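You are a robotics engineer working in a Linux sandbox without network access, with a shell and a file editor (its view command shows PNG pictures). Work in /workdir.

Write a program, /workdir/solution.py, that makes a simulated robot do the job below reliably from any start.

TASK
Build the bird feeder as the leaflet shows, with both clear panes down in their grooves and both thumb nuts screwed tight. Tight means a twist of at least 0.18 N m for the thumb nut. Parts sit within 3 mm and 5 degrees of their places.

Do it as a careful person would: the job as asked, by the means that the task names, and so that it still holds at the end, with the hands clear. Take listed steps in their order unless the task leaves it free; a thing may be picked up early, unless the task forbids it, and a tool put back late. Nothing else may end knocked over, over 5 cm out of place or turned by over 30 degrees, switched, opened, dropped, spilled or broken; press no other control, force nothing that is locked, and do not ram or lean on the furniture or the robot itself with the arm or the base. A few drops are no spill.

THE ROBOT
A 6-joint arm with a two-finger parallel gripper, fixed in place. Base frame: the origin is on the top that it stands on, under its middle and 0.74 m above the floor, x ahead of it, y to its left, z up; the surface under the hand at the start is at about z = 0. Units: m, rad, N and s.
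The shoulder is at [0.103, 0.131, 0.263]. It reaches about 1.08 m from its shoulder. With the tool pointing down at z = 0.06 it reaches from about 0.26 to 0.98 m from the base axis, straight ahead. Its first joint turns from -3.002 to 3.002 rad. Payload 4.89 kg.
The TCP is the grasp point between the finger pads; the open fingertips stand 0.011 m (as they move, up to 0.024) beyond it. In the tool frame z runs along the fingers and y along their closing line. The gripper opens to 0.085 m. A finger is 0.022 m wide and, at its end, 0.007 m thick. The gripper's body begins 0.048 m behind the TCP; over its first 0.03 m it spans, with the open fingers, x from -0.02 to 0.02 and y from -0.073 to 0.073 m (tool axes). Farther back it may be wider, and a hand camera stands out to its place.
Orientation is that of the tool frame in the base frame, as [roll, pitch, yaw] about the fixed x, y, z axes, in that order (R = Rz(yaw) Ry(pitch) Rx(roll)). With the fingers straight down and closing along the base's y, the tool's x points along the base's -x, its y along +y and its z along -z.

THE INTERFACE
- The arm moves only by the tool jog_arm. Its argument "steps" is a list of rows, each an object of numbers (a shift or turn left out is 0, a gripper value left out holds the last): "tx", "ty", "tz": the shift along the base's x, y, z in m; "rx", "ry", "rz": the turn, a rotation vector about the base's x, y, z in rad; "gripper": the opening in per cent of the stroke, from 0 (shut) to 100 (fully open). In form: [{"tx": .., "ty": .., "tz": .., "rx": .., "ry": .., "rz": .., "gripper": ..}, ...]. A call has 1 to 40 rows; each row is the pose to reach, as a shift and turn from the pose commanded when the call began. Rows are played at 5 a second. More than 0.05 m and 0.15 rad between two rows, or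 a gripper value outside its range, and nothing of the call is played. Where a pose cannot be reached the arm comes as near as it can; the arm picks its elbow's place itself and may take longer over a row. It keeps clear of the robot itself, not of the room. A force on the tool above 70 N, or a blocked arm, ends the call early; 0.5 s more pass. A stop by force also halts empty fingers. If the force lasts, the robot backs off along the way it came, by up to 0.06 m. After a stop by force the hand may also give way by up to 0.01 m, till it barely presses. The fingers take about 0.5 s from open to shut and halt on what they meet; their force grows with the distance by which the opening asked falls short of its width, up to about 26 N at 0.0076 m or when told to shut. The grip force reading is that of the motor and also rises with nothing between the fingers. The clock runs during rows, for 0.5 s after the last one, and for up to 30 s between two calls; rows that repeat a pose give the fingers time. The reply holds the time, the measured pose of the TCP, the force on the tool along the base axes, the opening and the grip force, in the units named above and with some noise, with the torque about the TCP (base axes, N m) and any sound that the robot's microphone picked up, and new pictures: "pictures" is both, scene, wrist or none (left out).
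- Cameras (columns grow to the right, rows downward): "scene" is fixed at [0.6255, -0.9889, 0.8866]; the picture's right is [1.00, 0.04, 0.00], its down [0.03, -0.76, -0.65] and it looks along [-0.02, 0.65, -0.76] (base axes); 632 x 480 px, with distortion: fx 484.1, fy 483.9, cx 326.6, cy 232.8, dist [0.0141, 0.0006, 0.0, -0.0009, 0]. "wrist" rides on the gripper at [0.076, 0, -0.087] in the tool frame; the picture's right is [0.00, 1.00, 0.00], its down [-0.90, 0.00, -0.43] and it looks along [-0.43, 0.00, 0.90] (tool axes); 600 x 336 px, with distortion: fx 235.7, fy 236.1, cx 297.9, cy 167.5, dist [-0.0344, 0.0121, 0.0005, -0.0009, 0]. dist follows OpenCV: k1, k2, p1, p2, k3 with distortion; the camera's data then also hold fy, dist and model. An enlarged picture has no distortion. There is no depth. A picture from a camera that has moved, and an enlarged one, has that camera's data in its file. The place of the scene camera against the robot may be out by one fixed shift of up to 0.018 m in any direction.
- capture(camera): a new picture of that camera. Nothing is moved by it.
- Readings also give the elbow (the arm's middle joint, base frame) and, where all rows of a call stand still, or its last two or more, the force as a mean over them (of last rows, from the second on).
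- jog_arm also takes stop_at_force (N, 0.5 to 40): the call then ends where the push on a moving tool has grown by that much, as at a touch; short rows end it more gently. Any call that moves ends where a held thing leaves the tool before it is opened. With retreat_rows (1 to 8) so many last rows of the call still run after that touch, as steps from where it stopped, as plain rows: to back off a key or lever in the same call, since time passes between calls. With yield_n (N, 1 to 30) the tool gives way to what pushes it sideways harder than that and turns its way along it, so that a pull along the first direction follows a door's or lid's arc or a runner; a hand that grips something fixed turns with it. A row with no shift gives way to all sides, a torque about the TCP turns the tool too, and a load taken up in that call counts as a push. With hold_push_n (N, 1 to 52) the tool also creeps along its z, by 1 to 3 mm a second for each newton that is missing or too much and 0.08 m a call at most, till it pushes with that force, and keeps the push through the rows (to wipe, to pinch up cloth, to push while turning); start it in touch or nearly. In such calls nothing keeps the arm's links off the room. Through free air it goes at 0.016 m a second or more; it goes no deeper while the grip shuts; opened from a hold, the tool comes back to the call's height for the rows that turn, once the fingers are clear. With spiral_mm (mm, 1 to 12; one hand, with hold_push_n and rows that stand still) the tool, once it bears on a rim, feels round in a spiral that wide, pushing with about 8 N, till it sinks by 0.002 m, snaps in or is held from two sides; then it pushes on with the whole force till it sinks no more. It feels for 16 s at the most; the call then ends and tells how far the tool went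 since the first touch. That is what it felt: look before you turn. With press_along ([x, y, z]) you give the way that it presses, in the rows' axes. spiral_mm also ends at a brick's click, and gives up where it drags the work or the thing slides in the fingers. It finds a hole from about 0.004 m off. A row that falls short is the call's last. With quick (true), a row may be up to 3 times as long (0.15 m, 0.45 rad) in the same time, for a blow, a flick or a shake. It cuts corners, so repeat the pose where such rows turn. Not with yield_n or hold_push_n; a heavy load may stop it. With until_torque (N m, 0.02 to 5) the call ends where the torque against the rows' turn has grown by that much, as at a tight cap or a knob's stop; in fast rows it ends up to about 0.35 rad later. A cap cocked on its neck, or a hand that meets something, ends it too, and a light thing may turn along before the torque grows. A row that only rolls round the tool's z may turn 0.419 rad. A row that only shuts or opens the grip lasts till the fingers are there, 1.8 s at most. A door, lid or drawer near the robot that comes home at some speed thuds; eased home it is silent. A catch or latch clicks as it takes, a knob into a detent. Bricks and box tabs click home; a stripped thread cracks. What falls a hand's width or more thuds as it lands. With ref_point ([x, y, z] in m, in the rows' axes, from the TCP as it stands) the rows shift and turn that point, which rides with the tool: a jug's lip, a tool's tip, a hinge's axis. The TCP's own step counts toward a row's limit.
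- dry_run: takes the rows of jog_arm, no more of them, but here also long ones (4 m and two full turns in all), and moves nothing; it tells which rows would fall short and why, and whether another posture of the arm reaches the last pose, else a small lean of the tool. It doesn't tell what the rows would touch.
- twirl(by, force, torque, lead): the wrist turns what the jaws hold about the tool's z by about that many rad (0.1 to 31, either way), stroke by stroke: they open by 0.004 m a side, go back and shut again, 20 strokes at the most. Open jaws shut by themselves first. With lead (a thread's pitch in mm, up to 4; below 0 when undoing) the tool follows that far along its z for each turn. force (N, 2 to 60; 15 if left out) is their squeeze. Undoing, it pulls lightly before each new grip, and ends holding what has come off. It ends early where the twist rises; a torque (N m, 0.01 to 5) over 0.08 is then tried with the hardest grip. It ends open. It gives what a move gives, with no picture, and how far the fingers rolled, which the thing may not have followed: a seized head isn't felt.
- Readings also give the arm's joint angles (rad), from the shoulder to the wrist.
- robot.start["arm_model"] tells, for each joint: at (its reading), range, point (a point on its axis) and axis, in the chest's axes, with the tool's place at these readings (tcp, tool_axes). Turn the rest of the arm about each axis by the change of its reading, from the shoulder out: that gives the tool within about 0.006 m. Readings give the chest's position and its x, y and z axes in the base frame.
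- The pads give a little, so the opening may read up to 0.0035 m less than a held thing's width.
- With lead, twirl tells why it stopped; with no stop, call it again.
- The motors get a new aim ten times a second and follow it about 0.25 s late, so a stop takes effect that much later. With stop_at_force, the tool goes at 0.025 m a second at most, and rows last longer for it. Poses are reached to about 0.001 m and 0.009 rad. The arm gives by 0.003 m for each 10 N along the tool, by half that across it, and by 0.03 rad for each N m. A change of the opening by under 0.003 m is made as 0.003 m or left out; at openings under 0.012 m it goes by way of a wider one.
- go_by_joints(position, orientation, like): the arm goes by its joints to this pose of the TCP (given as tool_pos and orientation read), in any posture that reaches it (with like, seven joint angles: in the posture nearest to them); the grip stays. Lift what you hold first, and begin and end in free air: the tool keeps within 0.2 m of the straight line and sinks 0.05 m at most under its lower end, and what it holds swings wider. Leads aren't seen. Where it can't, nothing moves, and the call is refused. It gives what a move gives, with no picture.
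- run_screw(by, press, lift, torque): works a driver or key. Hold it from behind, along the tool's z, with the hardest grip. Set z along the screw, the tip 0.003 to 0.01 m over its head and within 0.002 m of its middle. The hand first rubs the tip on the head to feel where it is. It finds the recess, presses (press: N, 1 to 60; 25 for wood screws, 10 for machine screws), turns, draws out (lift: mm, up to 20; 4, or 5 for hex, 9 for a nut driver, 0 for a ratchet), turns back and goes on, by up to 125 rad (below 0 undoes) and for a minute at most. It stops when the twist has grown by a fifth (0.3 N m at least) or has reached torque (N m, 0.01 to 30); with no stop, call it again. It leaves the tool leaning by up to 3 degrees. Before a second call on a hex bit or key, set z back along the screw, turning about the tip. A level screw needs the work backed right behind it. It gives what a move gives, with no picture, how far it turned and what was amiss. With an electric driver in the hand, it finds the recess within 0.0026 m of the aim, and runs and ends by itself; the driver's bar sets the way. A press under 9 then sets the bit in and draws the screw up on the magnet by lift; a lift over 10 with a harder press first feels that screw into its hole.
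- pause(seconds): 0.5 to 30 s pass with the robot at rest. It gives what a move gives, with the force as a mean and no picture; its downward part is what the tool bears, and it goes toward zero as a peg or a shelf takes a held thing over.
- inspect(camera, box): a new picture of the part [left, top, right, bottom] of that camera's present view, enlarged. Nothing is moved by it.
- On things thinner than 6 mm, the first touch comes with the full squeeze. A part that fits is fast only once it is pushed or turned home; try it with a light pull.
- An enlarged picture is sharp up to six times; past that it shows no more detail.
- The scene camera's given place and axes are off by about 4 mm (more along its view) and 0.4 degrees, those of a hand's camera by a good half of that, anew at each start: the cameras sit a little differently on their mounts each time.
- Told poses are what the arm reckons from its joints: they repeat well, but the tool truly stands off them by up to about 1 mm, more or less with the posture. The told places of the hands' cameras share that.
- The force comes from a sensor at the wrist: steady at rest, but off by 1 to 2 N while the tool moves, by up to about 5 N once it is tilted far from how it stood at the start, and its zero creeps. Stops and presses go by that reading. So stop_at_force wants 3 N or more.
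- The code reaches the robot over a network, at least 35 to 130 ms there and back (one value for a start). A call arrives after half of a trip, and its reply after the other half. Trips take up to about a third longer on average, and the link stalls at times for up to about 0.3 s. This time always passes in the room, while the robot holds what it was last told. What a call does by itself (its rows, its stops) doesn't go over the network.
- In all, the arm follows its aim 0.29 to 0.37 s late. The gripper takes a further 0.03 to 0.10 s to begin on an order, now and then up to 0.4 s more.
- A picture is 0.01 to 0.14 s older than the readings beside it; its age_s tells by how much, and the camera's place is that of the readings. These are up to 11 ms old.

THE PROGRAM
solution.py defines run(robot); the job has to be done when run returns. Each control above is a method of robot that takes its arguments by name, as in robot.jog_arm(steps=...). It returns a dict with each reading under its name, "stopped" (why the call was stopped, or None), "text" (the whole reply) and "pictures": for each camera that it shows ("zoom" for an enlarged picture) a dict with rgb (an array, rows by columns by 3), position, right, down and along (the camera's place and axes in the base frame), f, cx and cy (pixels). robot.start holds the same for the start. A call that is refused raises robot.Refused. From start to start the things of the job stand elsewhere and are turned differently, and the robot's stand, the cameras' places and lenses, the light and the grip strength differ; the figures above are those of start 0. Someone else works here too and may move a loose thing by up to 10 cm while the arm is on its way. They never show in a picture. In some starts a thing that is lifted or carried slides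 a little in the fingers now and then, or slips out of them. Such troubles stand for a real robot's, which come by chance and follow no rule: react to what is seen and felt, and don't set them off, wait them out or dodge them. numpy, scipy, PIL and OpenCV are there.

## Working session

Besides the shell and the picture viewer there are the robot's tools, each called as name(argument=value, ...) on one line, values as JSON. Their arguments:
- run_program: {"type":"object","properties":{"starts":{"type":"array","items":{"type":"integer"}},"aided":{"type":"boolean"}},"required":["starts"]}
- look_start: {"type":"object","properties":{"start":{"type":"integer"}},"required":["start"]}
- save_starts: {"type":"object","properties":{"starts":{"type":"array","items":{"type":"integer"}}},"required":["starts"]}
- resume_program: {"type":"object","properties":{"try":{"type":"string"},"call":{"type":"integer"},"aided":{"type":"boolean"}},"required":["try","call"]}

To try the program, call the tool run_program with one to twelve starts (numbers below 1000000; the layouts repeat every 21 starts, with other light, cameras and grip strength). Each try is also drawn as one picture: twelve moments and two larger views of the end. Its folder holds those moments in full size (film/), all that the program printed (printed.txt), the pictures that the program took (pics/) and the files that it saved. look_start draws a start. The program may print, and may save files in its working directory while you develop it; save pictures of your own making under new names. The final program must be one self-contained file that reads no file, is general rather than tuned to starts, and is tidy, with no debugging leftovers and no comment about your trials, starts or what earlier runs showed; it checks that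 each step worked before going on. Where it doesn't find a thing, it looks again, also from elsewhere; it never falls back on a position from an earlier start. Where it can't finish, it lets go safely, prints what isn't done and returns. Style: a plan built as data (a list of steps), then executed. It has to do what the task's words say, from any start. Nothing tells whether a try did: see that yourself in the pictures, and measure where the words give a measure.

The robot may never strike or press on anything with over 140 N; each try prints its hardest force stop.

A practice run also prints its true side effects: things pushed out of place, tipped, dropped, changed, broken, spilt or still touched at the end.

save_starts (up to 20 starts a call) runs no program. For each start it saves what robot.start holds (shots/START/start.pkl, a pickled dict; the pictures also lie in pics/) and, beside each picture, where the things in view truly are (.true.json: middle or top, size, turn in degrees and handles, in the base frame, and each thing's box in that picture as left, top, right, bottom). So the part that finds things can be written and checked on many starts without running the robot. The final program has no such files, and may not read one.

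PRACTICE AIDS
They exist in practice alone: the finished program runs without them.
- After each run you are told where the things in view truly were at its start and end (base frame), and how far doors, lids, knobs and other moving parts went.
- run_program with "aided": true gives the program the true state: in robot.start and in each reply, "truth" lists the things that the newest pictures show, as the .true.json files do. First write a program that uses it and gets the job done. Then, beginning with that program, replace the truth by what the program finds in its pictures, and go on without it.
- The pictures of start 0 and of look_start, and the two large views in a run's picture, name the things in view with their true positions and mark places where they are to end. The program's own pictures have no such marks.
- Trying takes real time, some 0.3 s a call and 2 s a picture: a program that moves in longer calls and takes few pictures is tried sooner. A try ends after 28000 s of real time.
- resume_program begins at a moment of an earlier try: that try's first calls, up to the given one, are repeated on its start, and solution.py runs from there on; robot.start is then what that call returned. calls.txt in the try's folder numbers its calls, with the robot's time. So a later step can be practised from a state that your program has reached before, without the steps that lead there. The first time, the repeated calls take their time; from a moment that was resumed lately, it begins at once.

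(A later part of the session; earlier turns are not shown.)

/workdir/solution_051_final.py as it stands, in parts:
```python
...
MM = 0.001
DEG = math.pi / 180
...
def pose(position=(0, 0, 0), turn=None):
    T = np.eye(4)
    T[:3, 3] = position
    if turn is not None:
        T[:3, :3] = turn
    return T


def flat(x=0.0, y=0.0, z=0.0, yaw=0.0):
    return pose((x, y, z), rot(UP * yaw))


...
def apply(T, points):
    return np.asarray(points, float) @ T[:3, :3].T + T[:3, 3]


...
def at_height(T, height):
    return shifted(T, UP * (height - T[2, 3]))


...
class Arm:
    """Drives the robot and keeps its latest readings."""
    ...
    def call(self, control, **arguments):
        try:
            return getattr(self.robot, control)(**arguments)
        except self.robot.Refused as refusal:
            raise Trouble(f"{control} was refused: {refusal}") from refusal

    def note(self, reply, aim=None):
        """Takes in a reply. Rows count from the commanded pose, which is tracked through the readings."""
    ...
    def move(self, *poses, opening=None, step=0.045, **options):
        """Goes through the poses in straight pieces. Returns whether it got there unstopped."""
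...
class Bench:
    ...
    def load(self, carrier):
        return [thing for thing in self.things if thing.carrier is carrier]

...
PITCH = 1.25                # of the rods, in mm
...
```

View /workdir/dev/o.png

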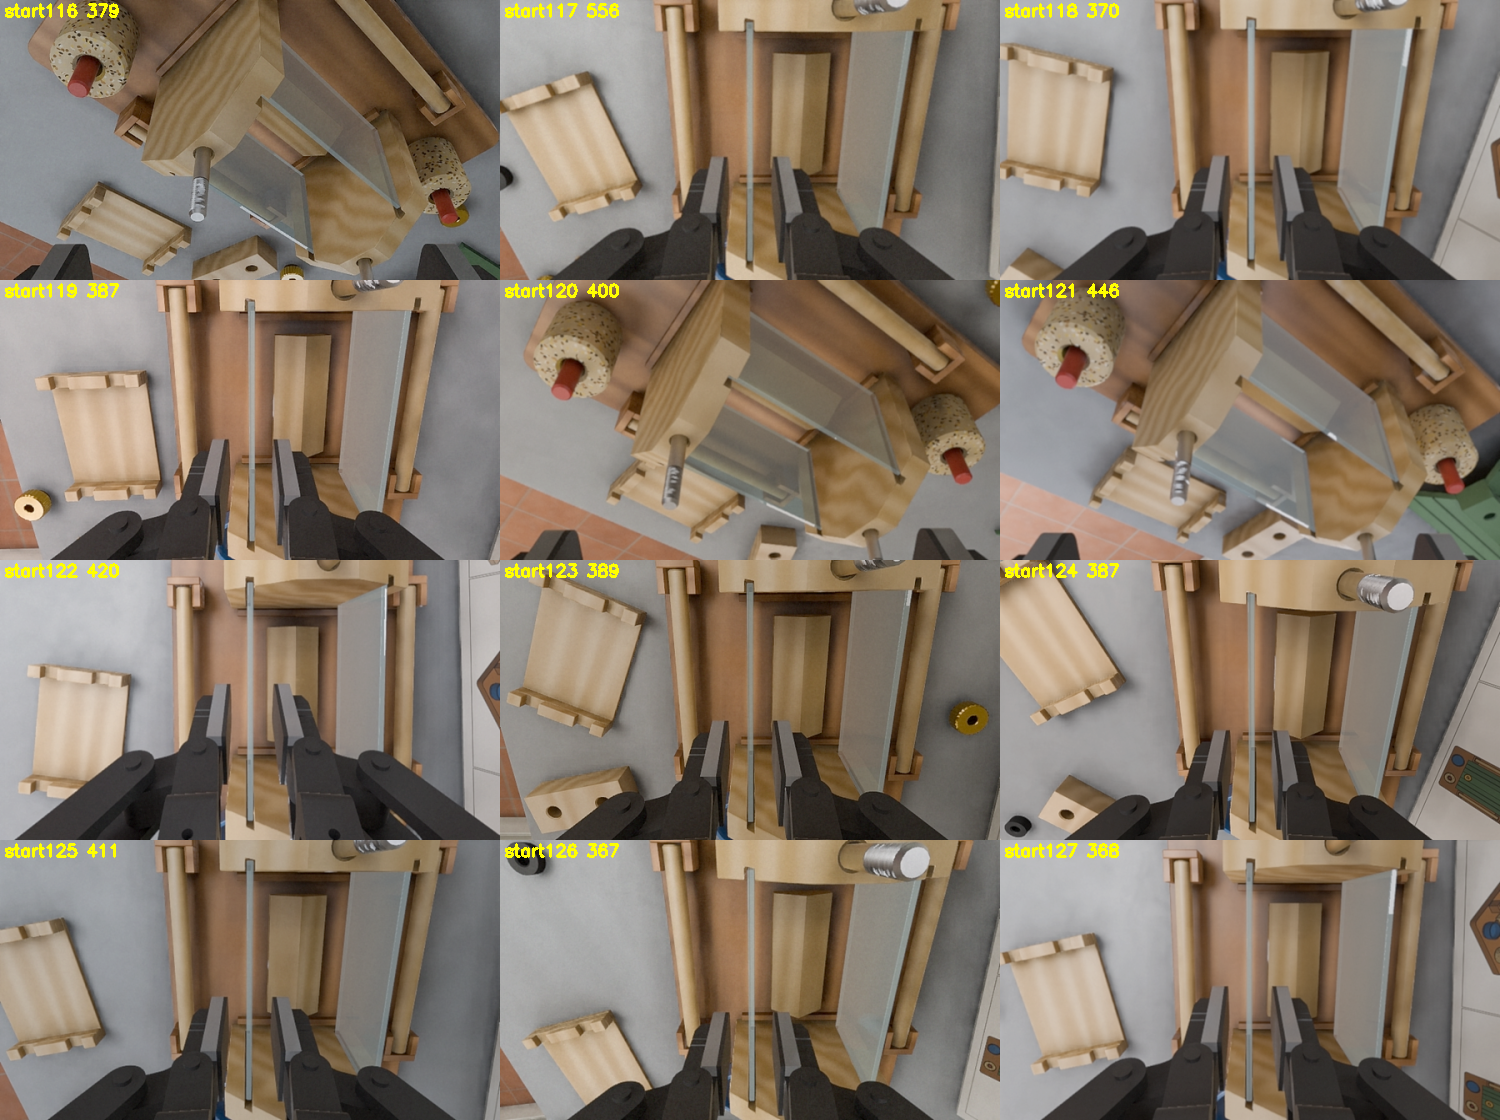

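View /workdir/dev/o2.png

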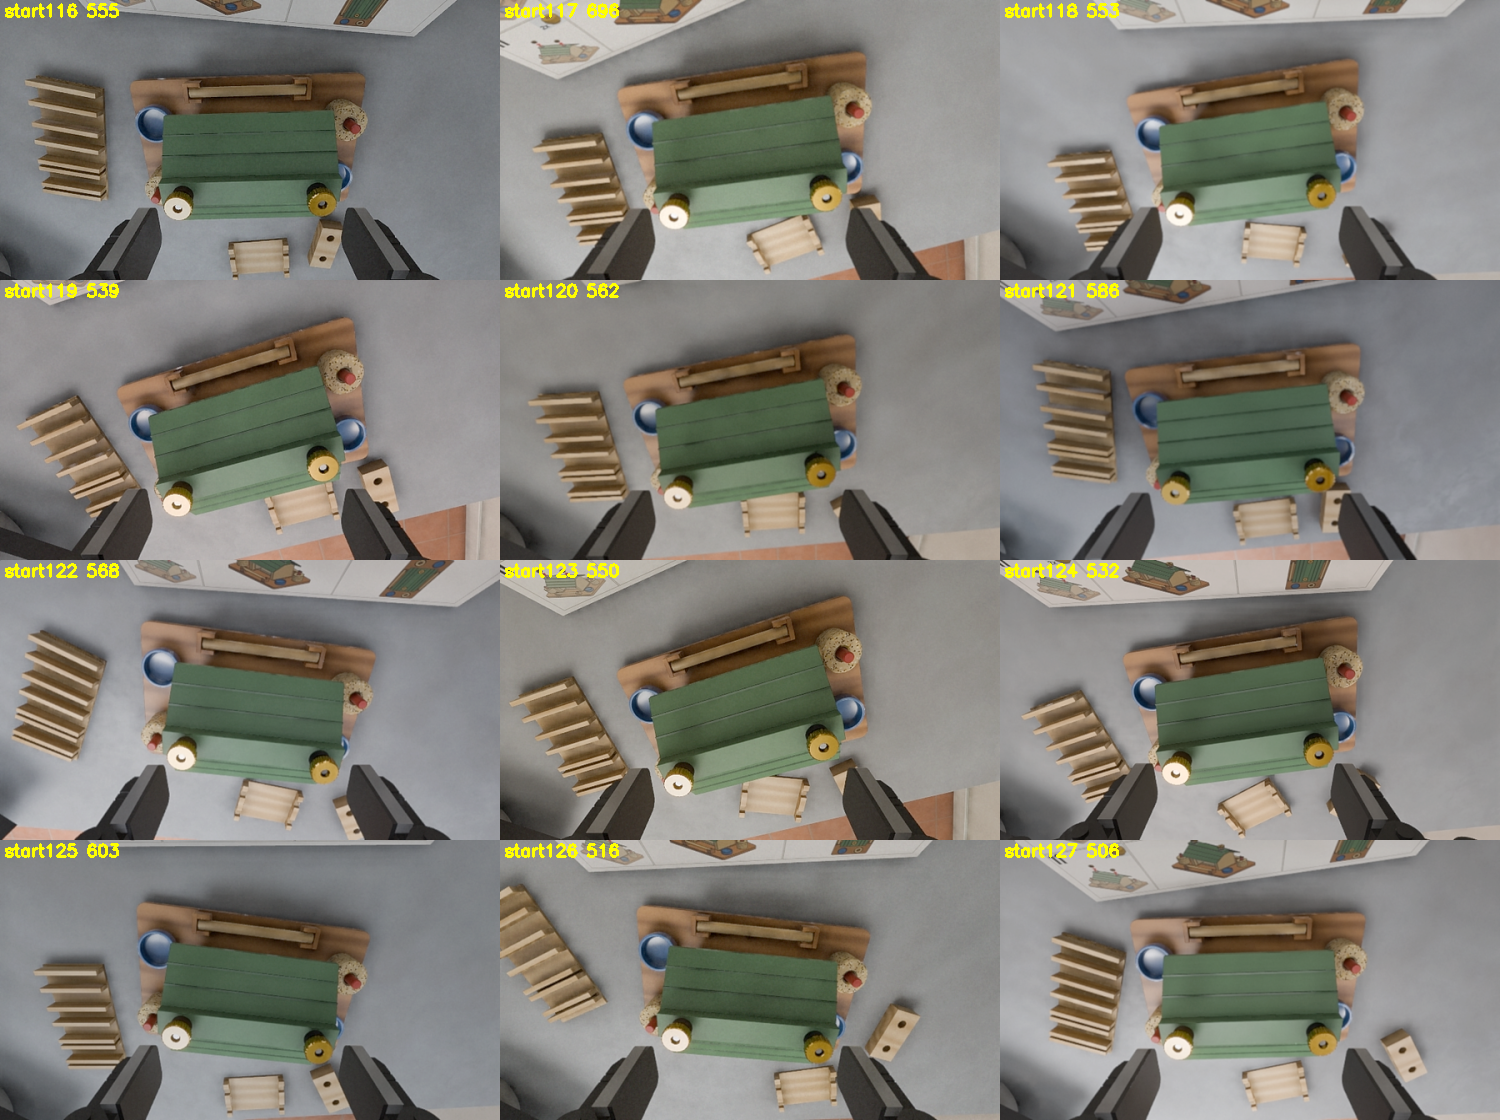

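```bash
cd /workdir; cat src/55_plan.py; ls -t exp | head -30 | tr '\n' ' '; grep -l "until_torque" exp/*; for r in runs/051_*; do echo -n "$r "; grep twirl $r/calls.txt | awk '{printf "%s@%d ",$1,$2}'; tail -1 $r/calls.txt; done
```

```text
# ---------------------------------------------------------------- the leaflet's steps

@dataclass(eq=False)
class Step:
    """A part and its place on the feeder floor, in mm and degrees."""
    kind: Kind
    place: tuple            # x, y, z and turn
    entry: float            # height of the part where it first meets what guides it
    rolls: tuple = (0,)     # how it may be rolled about its length while it is set down
    thread: float = 0.0     # how much of the way down it is screwed

    @cached_property
    def seat(self):
        return flat(*np.multiply(self.place[:3], MM), self.place[3] * DEG) @ self.kind.rests[0]

    @property
    def settings(self):
        """The poses in which the part may be let go of."""
        half = self.kind.shape.bounds[1][1]
        return [shifted(self.seat @ pose(turn=rot((roll * DEG, 0, 0))),
                        UP * (self.thread * MM + half * abs(math.sin(roll * DEG)))) for roll in self.rolls]

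    @property
    def travel(self):
        return (self.entry - self.place[2] - self.thread) * MM

    def holds(self, part, floor, above=0.0):
        """Whether the part is at this place, or so far above it at the most."""
        seat = part.kind.nearest(floor.T @ self.seat, part.T)
        off = part.skin - apply(seat, part.kind.shape.skin)
        return np.linalg.norm(off - UP * np.clip(off[:, 2].mean(), 0, above), axis=1).max() < 3.8 * MM


def pair(kind, x, y, z, turn, entry, **more):
    return [Step(kind, (x, y, z, turn), entry, **more), Step(kind, (-x, -y, z, turn + 180), entry, **more)]


PLAN = [Step(WEDGE, (0, 0, 18, 0), 24, rolls=(7, -7)),      # upright, the hand's camera would meet a rod
        *pair(PERCH, 0, 85, 30, 0, 42),
        *pair(DISH, 128, -45, 6.2, 0, 18),
        *pair(PEG, 128, 45, 5, 0, 18),
        *pair(ROLL, 128, 45, 18, 0, 85),
        *pair(GABLE, 70, 0, 18, 90, 169),
        *pair(PANE, 0, 36, 30, 0, 115),
        Step(ROOF, (0, 0, 89.7, 0), 131),
        *pair(WASHER, 70, 0, 148, 0, 169),
        *pair(NUT, 70, 0, 156.8, 0, 169, thread=7.5)]
PITCH = 1.25                # of the rods, in mm
TWISTS = (0.25, 0.25, 0.25, 0.22, 0.2, 0.2)     # N m, call by call: over the 0.18 asked for, less if the fingers slip
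x_caution.py x_mu.py x_tip.py x_skew.py dev_tail.py x_tight.py x_flat.py x_drag2.py x_drag.py e5.py e4.py e3.py arm0.py e2.py e1.py runs/051_start116 470@863 471@927 472@962 495@1061 496@1124 497@1159 512 1177.9 s jog_arm
runs/051_start117 604@1137 605@1200 606@1235 638@1351 639@1415 640@1451 654 1467.6 s jog_arm
runs/051_start118 462@832 463@894 464@928 497@1043 498@1105 499@1139 513 1156.6 s jog_arm
runs/051_start119 455@814 456@877 457@910 481@1010 482@1072 483@1107 498 1124.9 s jog_arm
runs/051_start120 472@824 473@888 474@923 506@1035 507@1100 508@1134 522 1151.1 s jog_arm
runs/051_start121 497@922 498@984 499@1018 531@1133 532@1195 533@1229 547 1247.4 s jog_arm
runs/051_start122 477@886 478@949 479@983 511@1095 512@1158 513@1192 527 1207.7 s jog_arm
runs/051_start123 453@827 454@890 455@927 492@1051 493@1116 494@1150 509 1168.9 s jog_arm
runs/051_start124 441@766 442@827 443@860 475@971 476@1033 477@1067 491 1084.5 s jog_arm
runs/051_start125 509@901 510@963 511@1041 512@1091 543@1203 544@1265 545@1331 546@1406 560 1421.6 s jog_arm
runs/051_start126 427@790 428@854 429@888 461@1003 462@1067 463@1103 477 1121.4 s jog_arm
runs/051_start127 422@785 423@849 424@885 448@990 449@1055 450@1092 465 1109.9 s jog_arm
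```

```bash
cd /workdir; cat exp/x_tight.py; grep -h "twirl" runs/027*/trace.txt | cut -c1-420 | head -8; tail -5 runs/051_start125/calls.txt
```

```text
def experiment(b):
    def nuts(tag):
        b.stand([hand(b.floor.place + UP * 0.28, yaw_of(b.floor.T) + 90 * DEG)])
        out = []
        for cam in ('wrist', 'scene'):
            r = b.arm.call('capture', camera=cam)
            out += [(cam, t['centre'], t['yaw']) if 'nut' in str(t) else None for t in r['truth']]
        print(tag, [o for o in out if o])
    nuts('before')
    for torque in (0.185, 0.2, 0.22):
        for step in PLAN[-2:]:
            part = b.parts[step]
            arm, grip = b.arm, min(grips(NUT), key=lambda grip: grip.cost + grip.tool[2, 2])
            frames = pose(part.place - NUT.shape.middle) @ NUT.likes
            best = stance(b.bench, NUT, grip, frames, (part,))
            take = frames[best.index] @ grip.tool
            b.travel(shifted(take, UP * 30 * MM), best.opening)
            arm.move(take, step=4 * MM, stop_at_force=6)
            r = arm.note(arm.call("twirl", by=3.0, force=30, torque=torque, lead=PITCH))
            print(torque, [x for x in r['text'].split('\n') if x.split(':')[0] not in SKIP and not x.startswith('joints allow')])
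            b.go(shifted(arm.aim, UP * 35 * MM), step=12 * MM)
        nuts('after %.2f' % torque)
   #481 twirl n=0 by=3.0,force=30,torque=0.19,lead=1.25 d=[0 0 0] t=1055 at [ 587.4 -341.5  187. ] F=[-0.3  0.1 -0.1] tq=[-0.01, -0.05, 0.01] gap=40.8 g=0 STOP fingers rolled: 0.017 | strokes: 2 | stopped: the twist at the wrist rose to the torque asked for
   #486 twirl n=0 by=3.0,force=30,torque=0.19,lead=1.25 d=[0 0 0] t=1074 at [ 482.6 -247.8  187.1] F=[-0.2  0.4  0.2] tq=[-0.05, -0.02, 0.0] gap=40.5 g=0 STOP fingers rolled: 0.017 | strokes: 2 | stopped: the twist at the wrist rose to the torque asked for
   #495 twirl n=0 by=3.0,force=30,torque=0.25,lead=1.25 d=[0 0 0] t=1100 at [ 587.4 -341.7  186.2] F=[-0.5  0.1  0.3] tq=[-0.01, -0.08, 0.0] gap=40.5 g=0 STOP fingers rolled: 0.279 | strokes: 2 | stopped: the twist at the wrist rose to the torque asked for
   #500 twirl n=0 by=3.0,force=30,torque=0.25,lead=1.25 d=[0 0 0] t=1119 at [ 482.8 -248.   187.2] F=[ 0.   0.  -0.4] tq=[0.03, -0.01, 0.0] gap=39.4 g=0 STOP fingers rolled: 0.349 | strokes: 2 | stopped: the twist at the wrist rose to the torque asked for
   #509 twirl n=0 by=3.0,force=30,torque=0.35,lead=1.25 d=[0 0 0] t=1153 at [ 587.7 -340.7  186.9] F=[ 0.  -0.2  0.2] tq=[0.02, -0.02, 0.0] gap=40.8 g=0 fingers rolled: 3.002 | strokes: 3
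   #514 twirl n=0 by=3.0,force=30,torque=0.35,lead=1.25 d=[0 0 0] t=1189 at [ 482.4 -247.2  187.1] F=[ 0.   0.  -0.2] tq=[0.02, -0.03, 0.01] gap=40.5 g=0 fingers rolled: 3.002 | strokes: 4
556 1418.1 s jog_arm
557 1419.7 s jog_arm
558 1419.8 s capture
559 1419.8 s inspect
560 1421.6 s jog_arm
```

```bash
cd /workdir; cat > exp/x_endcheck.py <<'E'


def run(robot):
    first = robot.pause(seconds=0.5)
    caps = {c: robot.capture(camera=c) for c in ("wrist", "scene")}
    class R:
        start = dict(first, pictures={c: caps[c]["pictures"][c] for c in caps}); Refused = robot.Refused
        def __getattr__(self, n): return getattr(robot, n)
    arm = Arm(R())
    def things(word):
        seen = [t for c in ("wrist", "scene") for t in robot.capture(camera=c)["truth"] if word in str(t.get("name", t))]
        return list({tuple(np.round(t["centre"], 2)): t for t in seen}.values())
    def show(word): print(word, [(np.round(t["centre"], 4).tolist(), t["yaw"]) for t in things(word)])
    floor = things("feeder floor")[0]; F = flat(*floor["centre"][:2], 0, floor["yaw"] * DEG)
    for word in ("feeder floor", "nut", "pane", "wedge"): show(word)
    turn = arm.aim[:3, :3]
    for x in (0.07, -0.07):
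        top = pose(apply(F, (x, 0, 0.26)), turn)
        arm.move(top, opening=0.045)
        arm.move(at_height(top, 0.1568 + 0.011 + 0.0192), step=4 * MM, stop_at_force=6)
        r = arm.note(arm.call("twirl", by=3.0, force=30, torque=0.185, lead=PITCH))
        print([l for l in r["text"].split("\n") if l.startswith(("fingers rolled", "strokes", "stopped"))])
        arm.move(top, step=12 * MM)
    arm.move(pose(apply(F, (0, 0, 0.3)), turn), opening=0.085)
    for word in ("nut", "pane", "wedge"): show(word)
E
cat solution_051_final.py exp/x_endcheck.py > solution.py; python3 -c "
import json;d=json.load(open('shots/4/pics/000_scene.true.json'));print(str(d)[:400])"
```

```text
{'time_s': 0.0, 'things': [{'name': 'feeder floor', 'centre': [0.526, -0.285, 0.085], 'size': [0.32, 0.2, 0.169], 'yaw': -49.0, 'tilt': 0, 'foot_top_z': [0.0, 0.169], 'box': [180, 173, 343, 311]}, {'name': 'gable', 'centre': [0.355, -0.056, 0.061], 'size': [0.018, 0.1, 0.11], 'yaw': -141.0, 'tilt': 0, 'foot_top_z': [0.006, 0.116], 'box': [112, 275, 172, 328]}, {'name': 'hopper pane', 'centre': [0.
```

resume_program(try="051_start125", call=560, aided=true)

```text
start 125: the program ran to its end; ended at 1467 s after 28 calls; force stops 0; side effects: none; picture: runs/052_start125/film.png
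truly, at the start (base frame, m): feeder floor middle [0.557, -0.281, 0.085], turned -56.0 degrees; gable middle [0.349, -0.112, 0.061], turned -139.0 degrees; hopper pane middle [0.282, -0.169, 0.044], turned -49.0 degrees; perch middle [0.382, -0.449, 0.02], turned -45.0 degrees; suet peg middle [0.494, -0.549, 0.045], turned -22.0 degrees; suet roll middle [0.76, -0.771, 0.023], turned 145.0 degrees; water dish middle [0.442, -0.022, 0.017], turned 41.0 degrees; sealing washer middle [0.658, -0.733, 0.005], turned -88.0 degrees; gable middle [0.393, -0.074, 0.061], turned -139.0 degrees; hopper pane middle [0.312, -0.143, 0.044], turned -49.0 degrees; perch middle [0.413, -0.418, 0.02], turned -45.0 degrees; suet peg middle [0.512, -0.504, 0.045], turned -22.0 degrees; suet roll middle [0.657, -0.636, 0.023], turned -36.0 degrees; water dish middle [0.225, -0.047, 0.017], turned -19.0 degrees; sealing washer middle [0.605, -0.597, 0.005], turned 64.0 degrees; seed wedge middle [0.309, -0.284, 0.013], turned -45.0 degrees
truly, at the end (base frame, m): feeder floor middle [0.555, -0.28, 0.085], turned -56.0 degrees; gable middle [0.516, -0.222, 0.073], turned -56.0 degrees; hopper pane middle [0.525, -0.3, 0.068], turned -56.0 degrees; perch middle [0.485, -0.327, 0.036], turned -56.0 degrees; suet peg middle [0.446, -0.199, 0.046], turned 3.0 degrees; suet roll middle [0.447, -0.2, 0.041], turned -140.0 degrees; water dish middle [0.589, -0.411, 0.023], turned -28.0 degrees; sealing washer middle [0.517, -0.222, 0.152], turned -74.0 degrees; gable middle [0.594, -0.339, 0.073], turned 124.0 degrees; perch middle [0.626, -0.233, 0.036], turned -56.0 degrees; suet peg middle [0.664, -0.362, 0.046], turned -3.0 degrees; suet roll middle [0.664, -0.362, 0.041], turned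 -28.0 degrees; water dish middle [0.521, -0.149, 0.023], turned -76.0 degrees; sealing washer middle [0.595, -0.338, 0.152], turned 84.0 degrees; seed wedge middle [0.555, -0.28, 0.031], turned 124.0 degrees; feeder roof middle [0.556, -0.28, 0.119], turned -56.0 degrees
feeder floor [([0.556, -0.28, 0.085], -56.0)]
nut []
pane [([0.525, -0.3, 0.068], -56.0)]
wedge [([0.555, -0.281, 0.031], 124.0)]
['fingers rolled: 0.297', 'strokes: 2', 'stopped: the twist at the wrist rose to the torque asked for']
['fingers rolled: 0.017', 'strokes: 2', 'stopped: the twist at the wrist rose to the torque asked for']
nut []
pane [([0.525, -0.3, 0.068], -56.0)]
wedge [([0.555, -0.28, 0.031], 124.0)]
```

```bash
cd /workdir && ls && wc -l src/* && cat exp/x_endcheck.py
```

```text
dev
exp
pics
runs
shots
solution.py
solution_047_final.py
solution_051_final.py
src
src_019
src_029
src_041
src_042
src_044
src_046
src_047
src_051
src_v1
start0
   127 src/00_head.py
   185 src/10_shapes.py
   173 src/20_kit.py
   235 src/30_views.py
   208 src/35_search.py
    95 src/40_body.py
    94 src/45_arm.py
   169 src/50_bench.py
    51 src/55_plan.py
    71 src/60_routes.py
   169 src/65_grips.py
    45 src/67_shifts.py
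   344 src/70_survey.py
   385 src/80_build.py
  2351 total


def run(robot):
    first = robot.pause(seconds=0.5)
    caps = {c: robot.capture(camera=c) for c in ("wrist", "scene")}
    class R:
        start = dict(first, pictures={c: caps[c]["pictures"][c] for c in caps}); Refused = robot.Refused
        def __getattr__(self, n): return getattr(robot, n)
    arm = Arm(R())
    def things(word):
        seen = [t for c in ("wrist", "scene") for t in robot.capture(camera=c)["truth"] if word in str(t.get("name", t))]
        return list({tuple(np.round(t["centre"], 2)): t for t in seen}.values())
    def show(word): print(word, [(np.round(t["centre"], 4).tolist(), t["yaw"]) for t in things(word)])
    floor = things("feeder floor")[0]; F = flat(*floor["centre"][:2], 0, floor["yaw"] * DEG)
    for word in ("feeder floor", "nut", "pane", "wedge"): show(word)
    turn = arm.aim[:3, :3]
    for x in (0.07, -0.07):
        top = pose(apply(F, (x, 0, 0.26)), turn)
        arm.move(top, opening=0.045)
        arm.move(at_height(top, 0.1568 + 0.011 + 0.0192), step=4 * MM, stop_at_force=6)
        r = arm.note(arm.call("twirl", by=3.0, force=30, torque=0.185, lead=PITCH))
        print([l for l in r["text"].split("\n") if l.startswith(("fingers rolled", "strokes", "stopped"))])
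        arm.move(top, step=12 * MM)
    arm.move(pose(apply(F, (0, 0, 0.3)), turn), opening=0.085)
    for word in ("nut", "pane", "wedge"): show(word)
```

```bash
cd /workdir && cat src/55_plan.py && grep -n "twirl\|def " src/80_build.py
```

```text
# ---------------------------------------------------------------- the leaflet's steps

@dataclass(eq=False)
class Step:
    """A part and its place on the feeder floor, in mm and degrees."""
    kind: Kind
    place: tuple            # x, y, z and turn
    entry: float            # height of the part where it first meets what guides it
    rolls: tuple = (0,)     # how it may be rolled about its length while it is set down
    thread: float = 0.0     # how much of the way down it is screwed

    @cached_property
    def seat(self):
        return flat(*np.multiply(self.place[:3], MM), self.place[3] * DEG) @ self.kind.rests[0]

    @property
    def settings(self):
        """The poses in which the part may be let go of."""
        half = self.kind.shape.bounds[1][1]
        return [shifted(self.seat @ pose(turn=rot((roll * DEG, 0, 0))),
                        UP * (self.thread * MM + half * abs(math.sin(roll * DEG)))) for roll in self.rolls]

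    @property
    def travel(self):
        return (self.entry - self.place[2] - self.thread) * MM

    def holds(self, part, floor, above=0.0):
        """Whether the part is at this place, or so far above it at the most."""
        seat = part.kind.nearest(floor.T @ self.seat, part.T)
        off = part.skin - apply(seat, part.kind.shape.skin)
        return np.linalg.norm(off - UP * np.clip(off[:, 2].mean(), 0, above), axis=1).max() < 3.8 * MM


def pair(kind, x, y, z, turn, entry, **more):
    return [Step(kind, (x, y, z, turn), entry, **more), Step(kind, (-x, -y, z, turn + 180), entry, **more)]


PLAN = [Step(WEDGE, (0, 0, 18, 0), 24, rolls=(7, -7)),      # upright, the hand's camera would meet a rod
        *pair(PERCH, 0, 85, 30, 0, 42),
        *pair(DISH, 128, -45, 6.2, 0, 18),
        *pair(PEG, 128, 45, 5, 0, 18),
        *pair(ROLL, 128, 45, 18, 0, 85),
        *pair(GABLE, 70, 0, 18, 90, 169),
        *pair(PANE, 0, 36, 30, 0, 115),
        Step(ROOF, (0, 0, 89.7, 0), 131),
        *pair(WASHER, 70, 0, 148, 0, 169),
        *pair(NUT, 70, 0, 156.8, 0, 169, thread=7.5)]
PITCH = 1.25                # of the rods, in mm
TWISTS = (0.25, 0.25, 0.25, 0.22, 0.2, 0.2)     # N m, call by call: over the 0.18 asked for, less if the fingers slip
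9:def best_fit(fits, doubt=0.3):
18:    def __init__(self, robot):
26:    def clear_of(self, part, T, grip, way, margin):
32:    def over(self, part, transfer):
35:    def lift(self, part, transfer):
42:    def choose(self, part, step):
55:    def approach(self, part, path, opening):
70:    def pick(self, part, transfer):
93:    def drag(self, part):
115:    def measure(self, transfer, touched=False):
142:    def lower(self, goal, travel, push):
154:    def dips_in(self, goal, travel):
163:    def feel(self, entering):
173:    def insert(self, transfer):
201:    def let_go(self, part, transfer):
207:    def free_hand(self):
228:    def twirl(self, part):
233:            arm.note(arm.call("twirl", by=25.0, force=30, torque=twist, lead=PITCH))
239:    def tighten(self, part):
249:        self.twirl(part)
254:    def judge(self, part, step, views, seen):
265:    def shows_from_all_sides(self, part, step):
270:    def check(self, part, step):
281:    def review(self, views):
292:    def audit(self):
300:    def bring(self, part, step, transfer, path):
309:                self.twirl(part)
314:    def advance(self, step, part):
332:    def fetch(self, kind):
340:    def do(self, step):
352:    def seated(self, step, part):
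356:    def build(self):
370:    def withdraw(self):
377:def run(robot):
```

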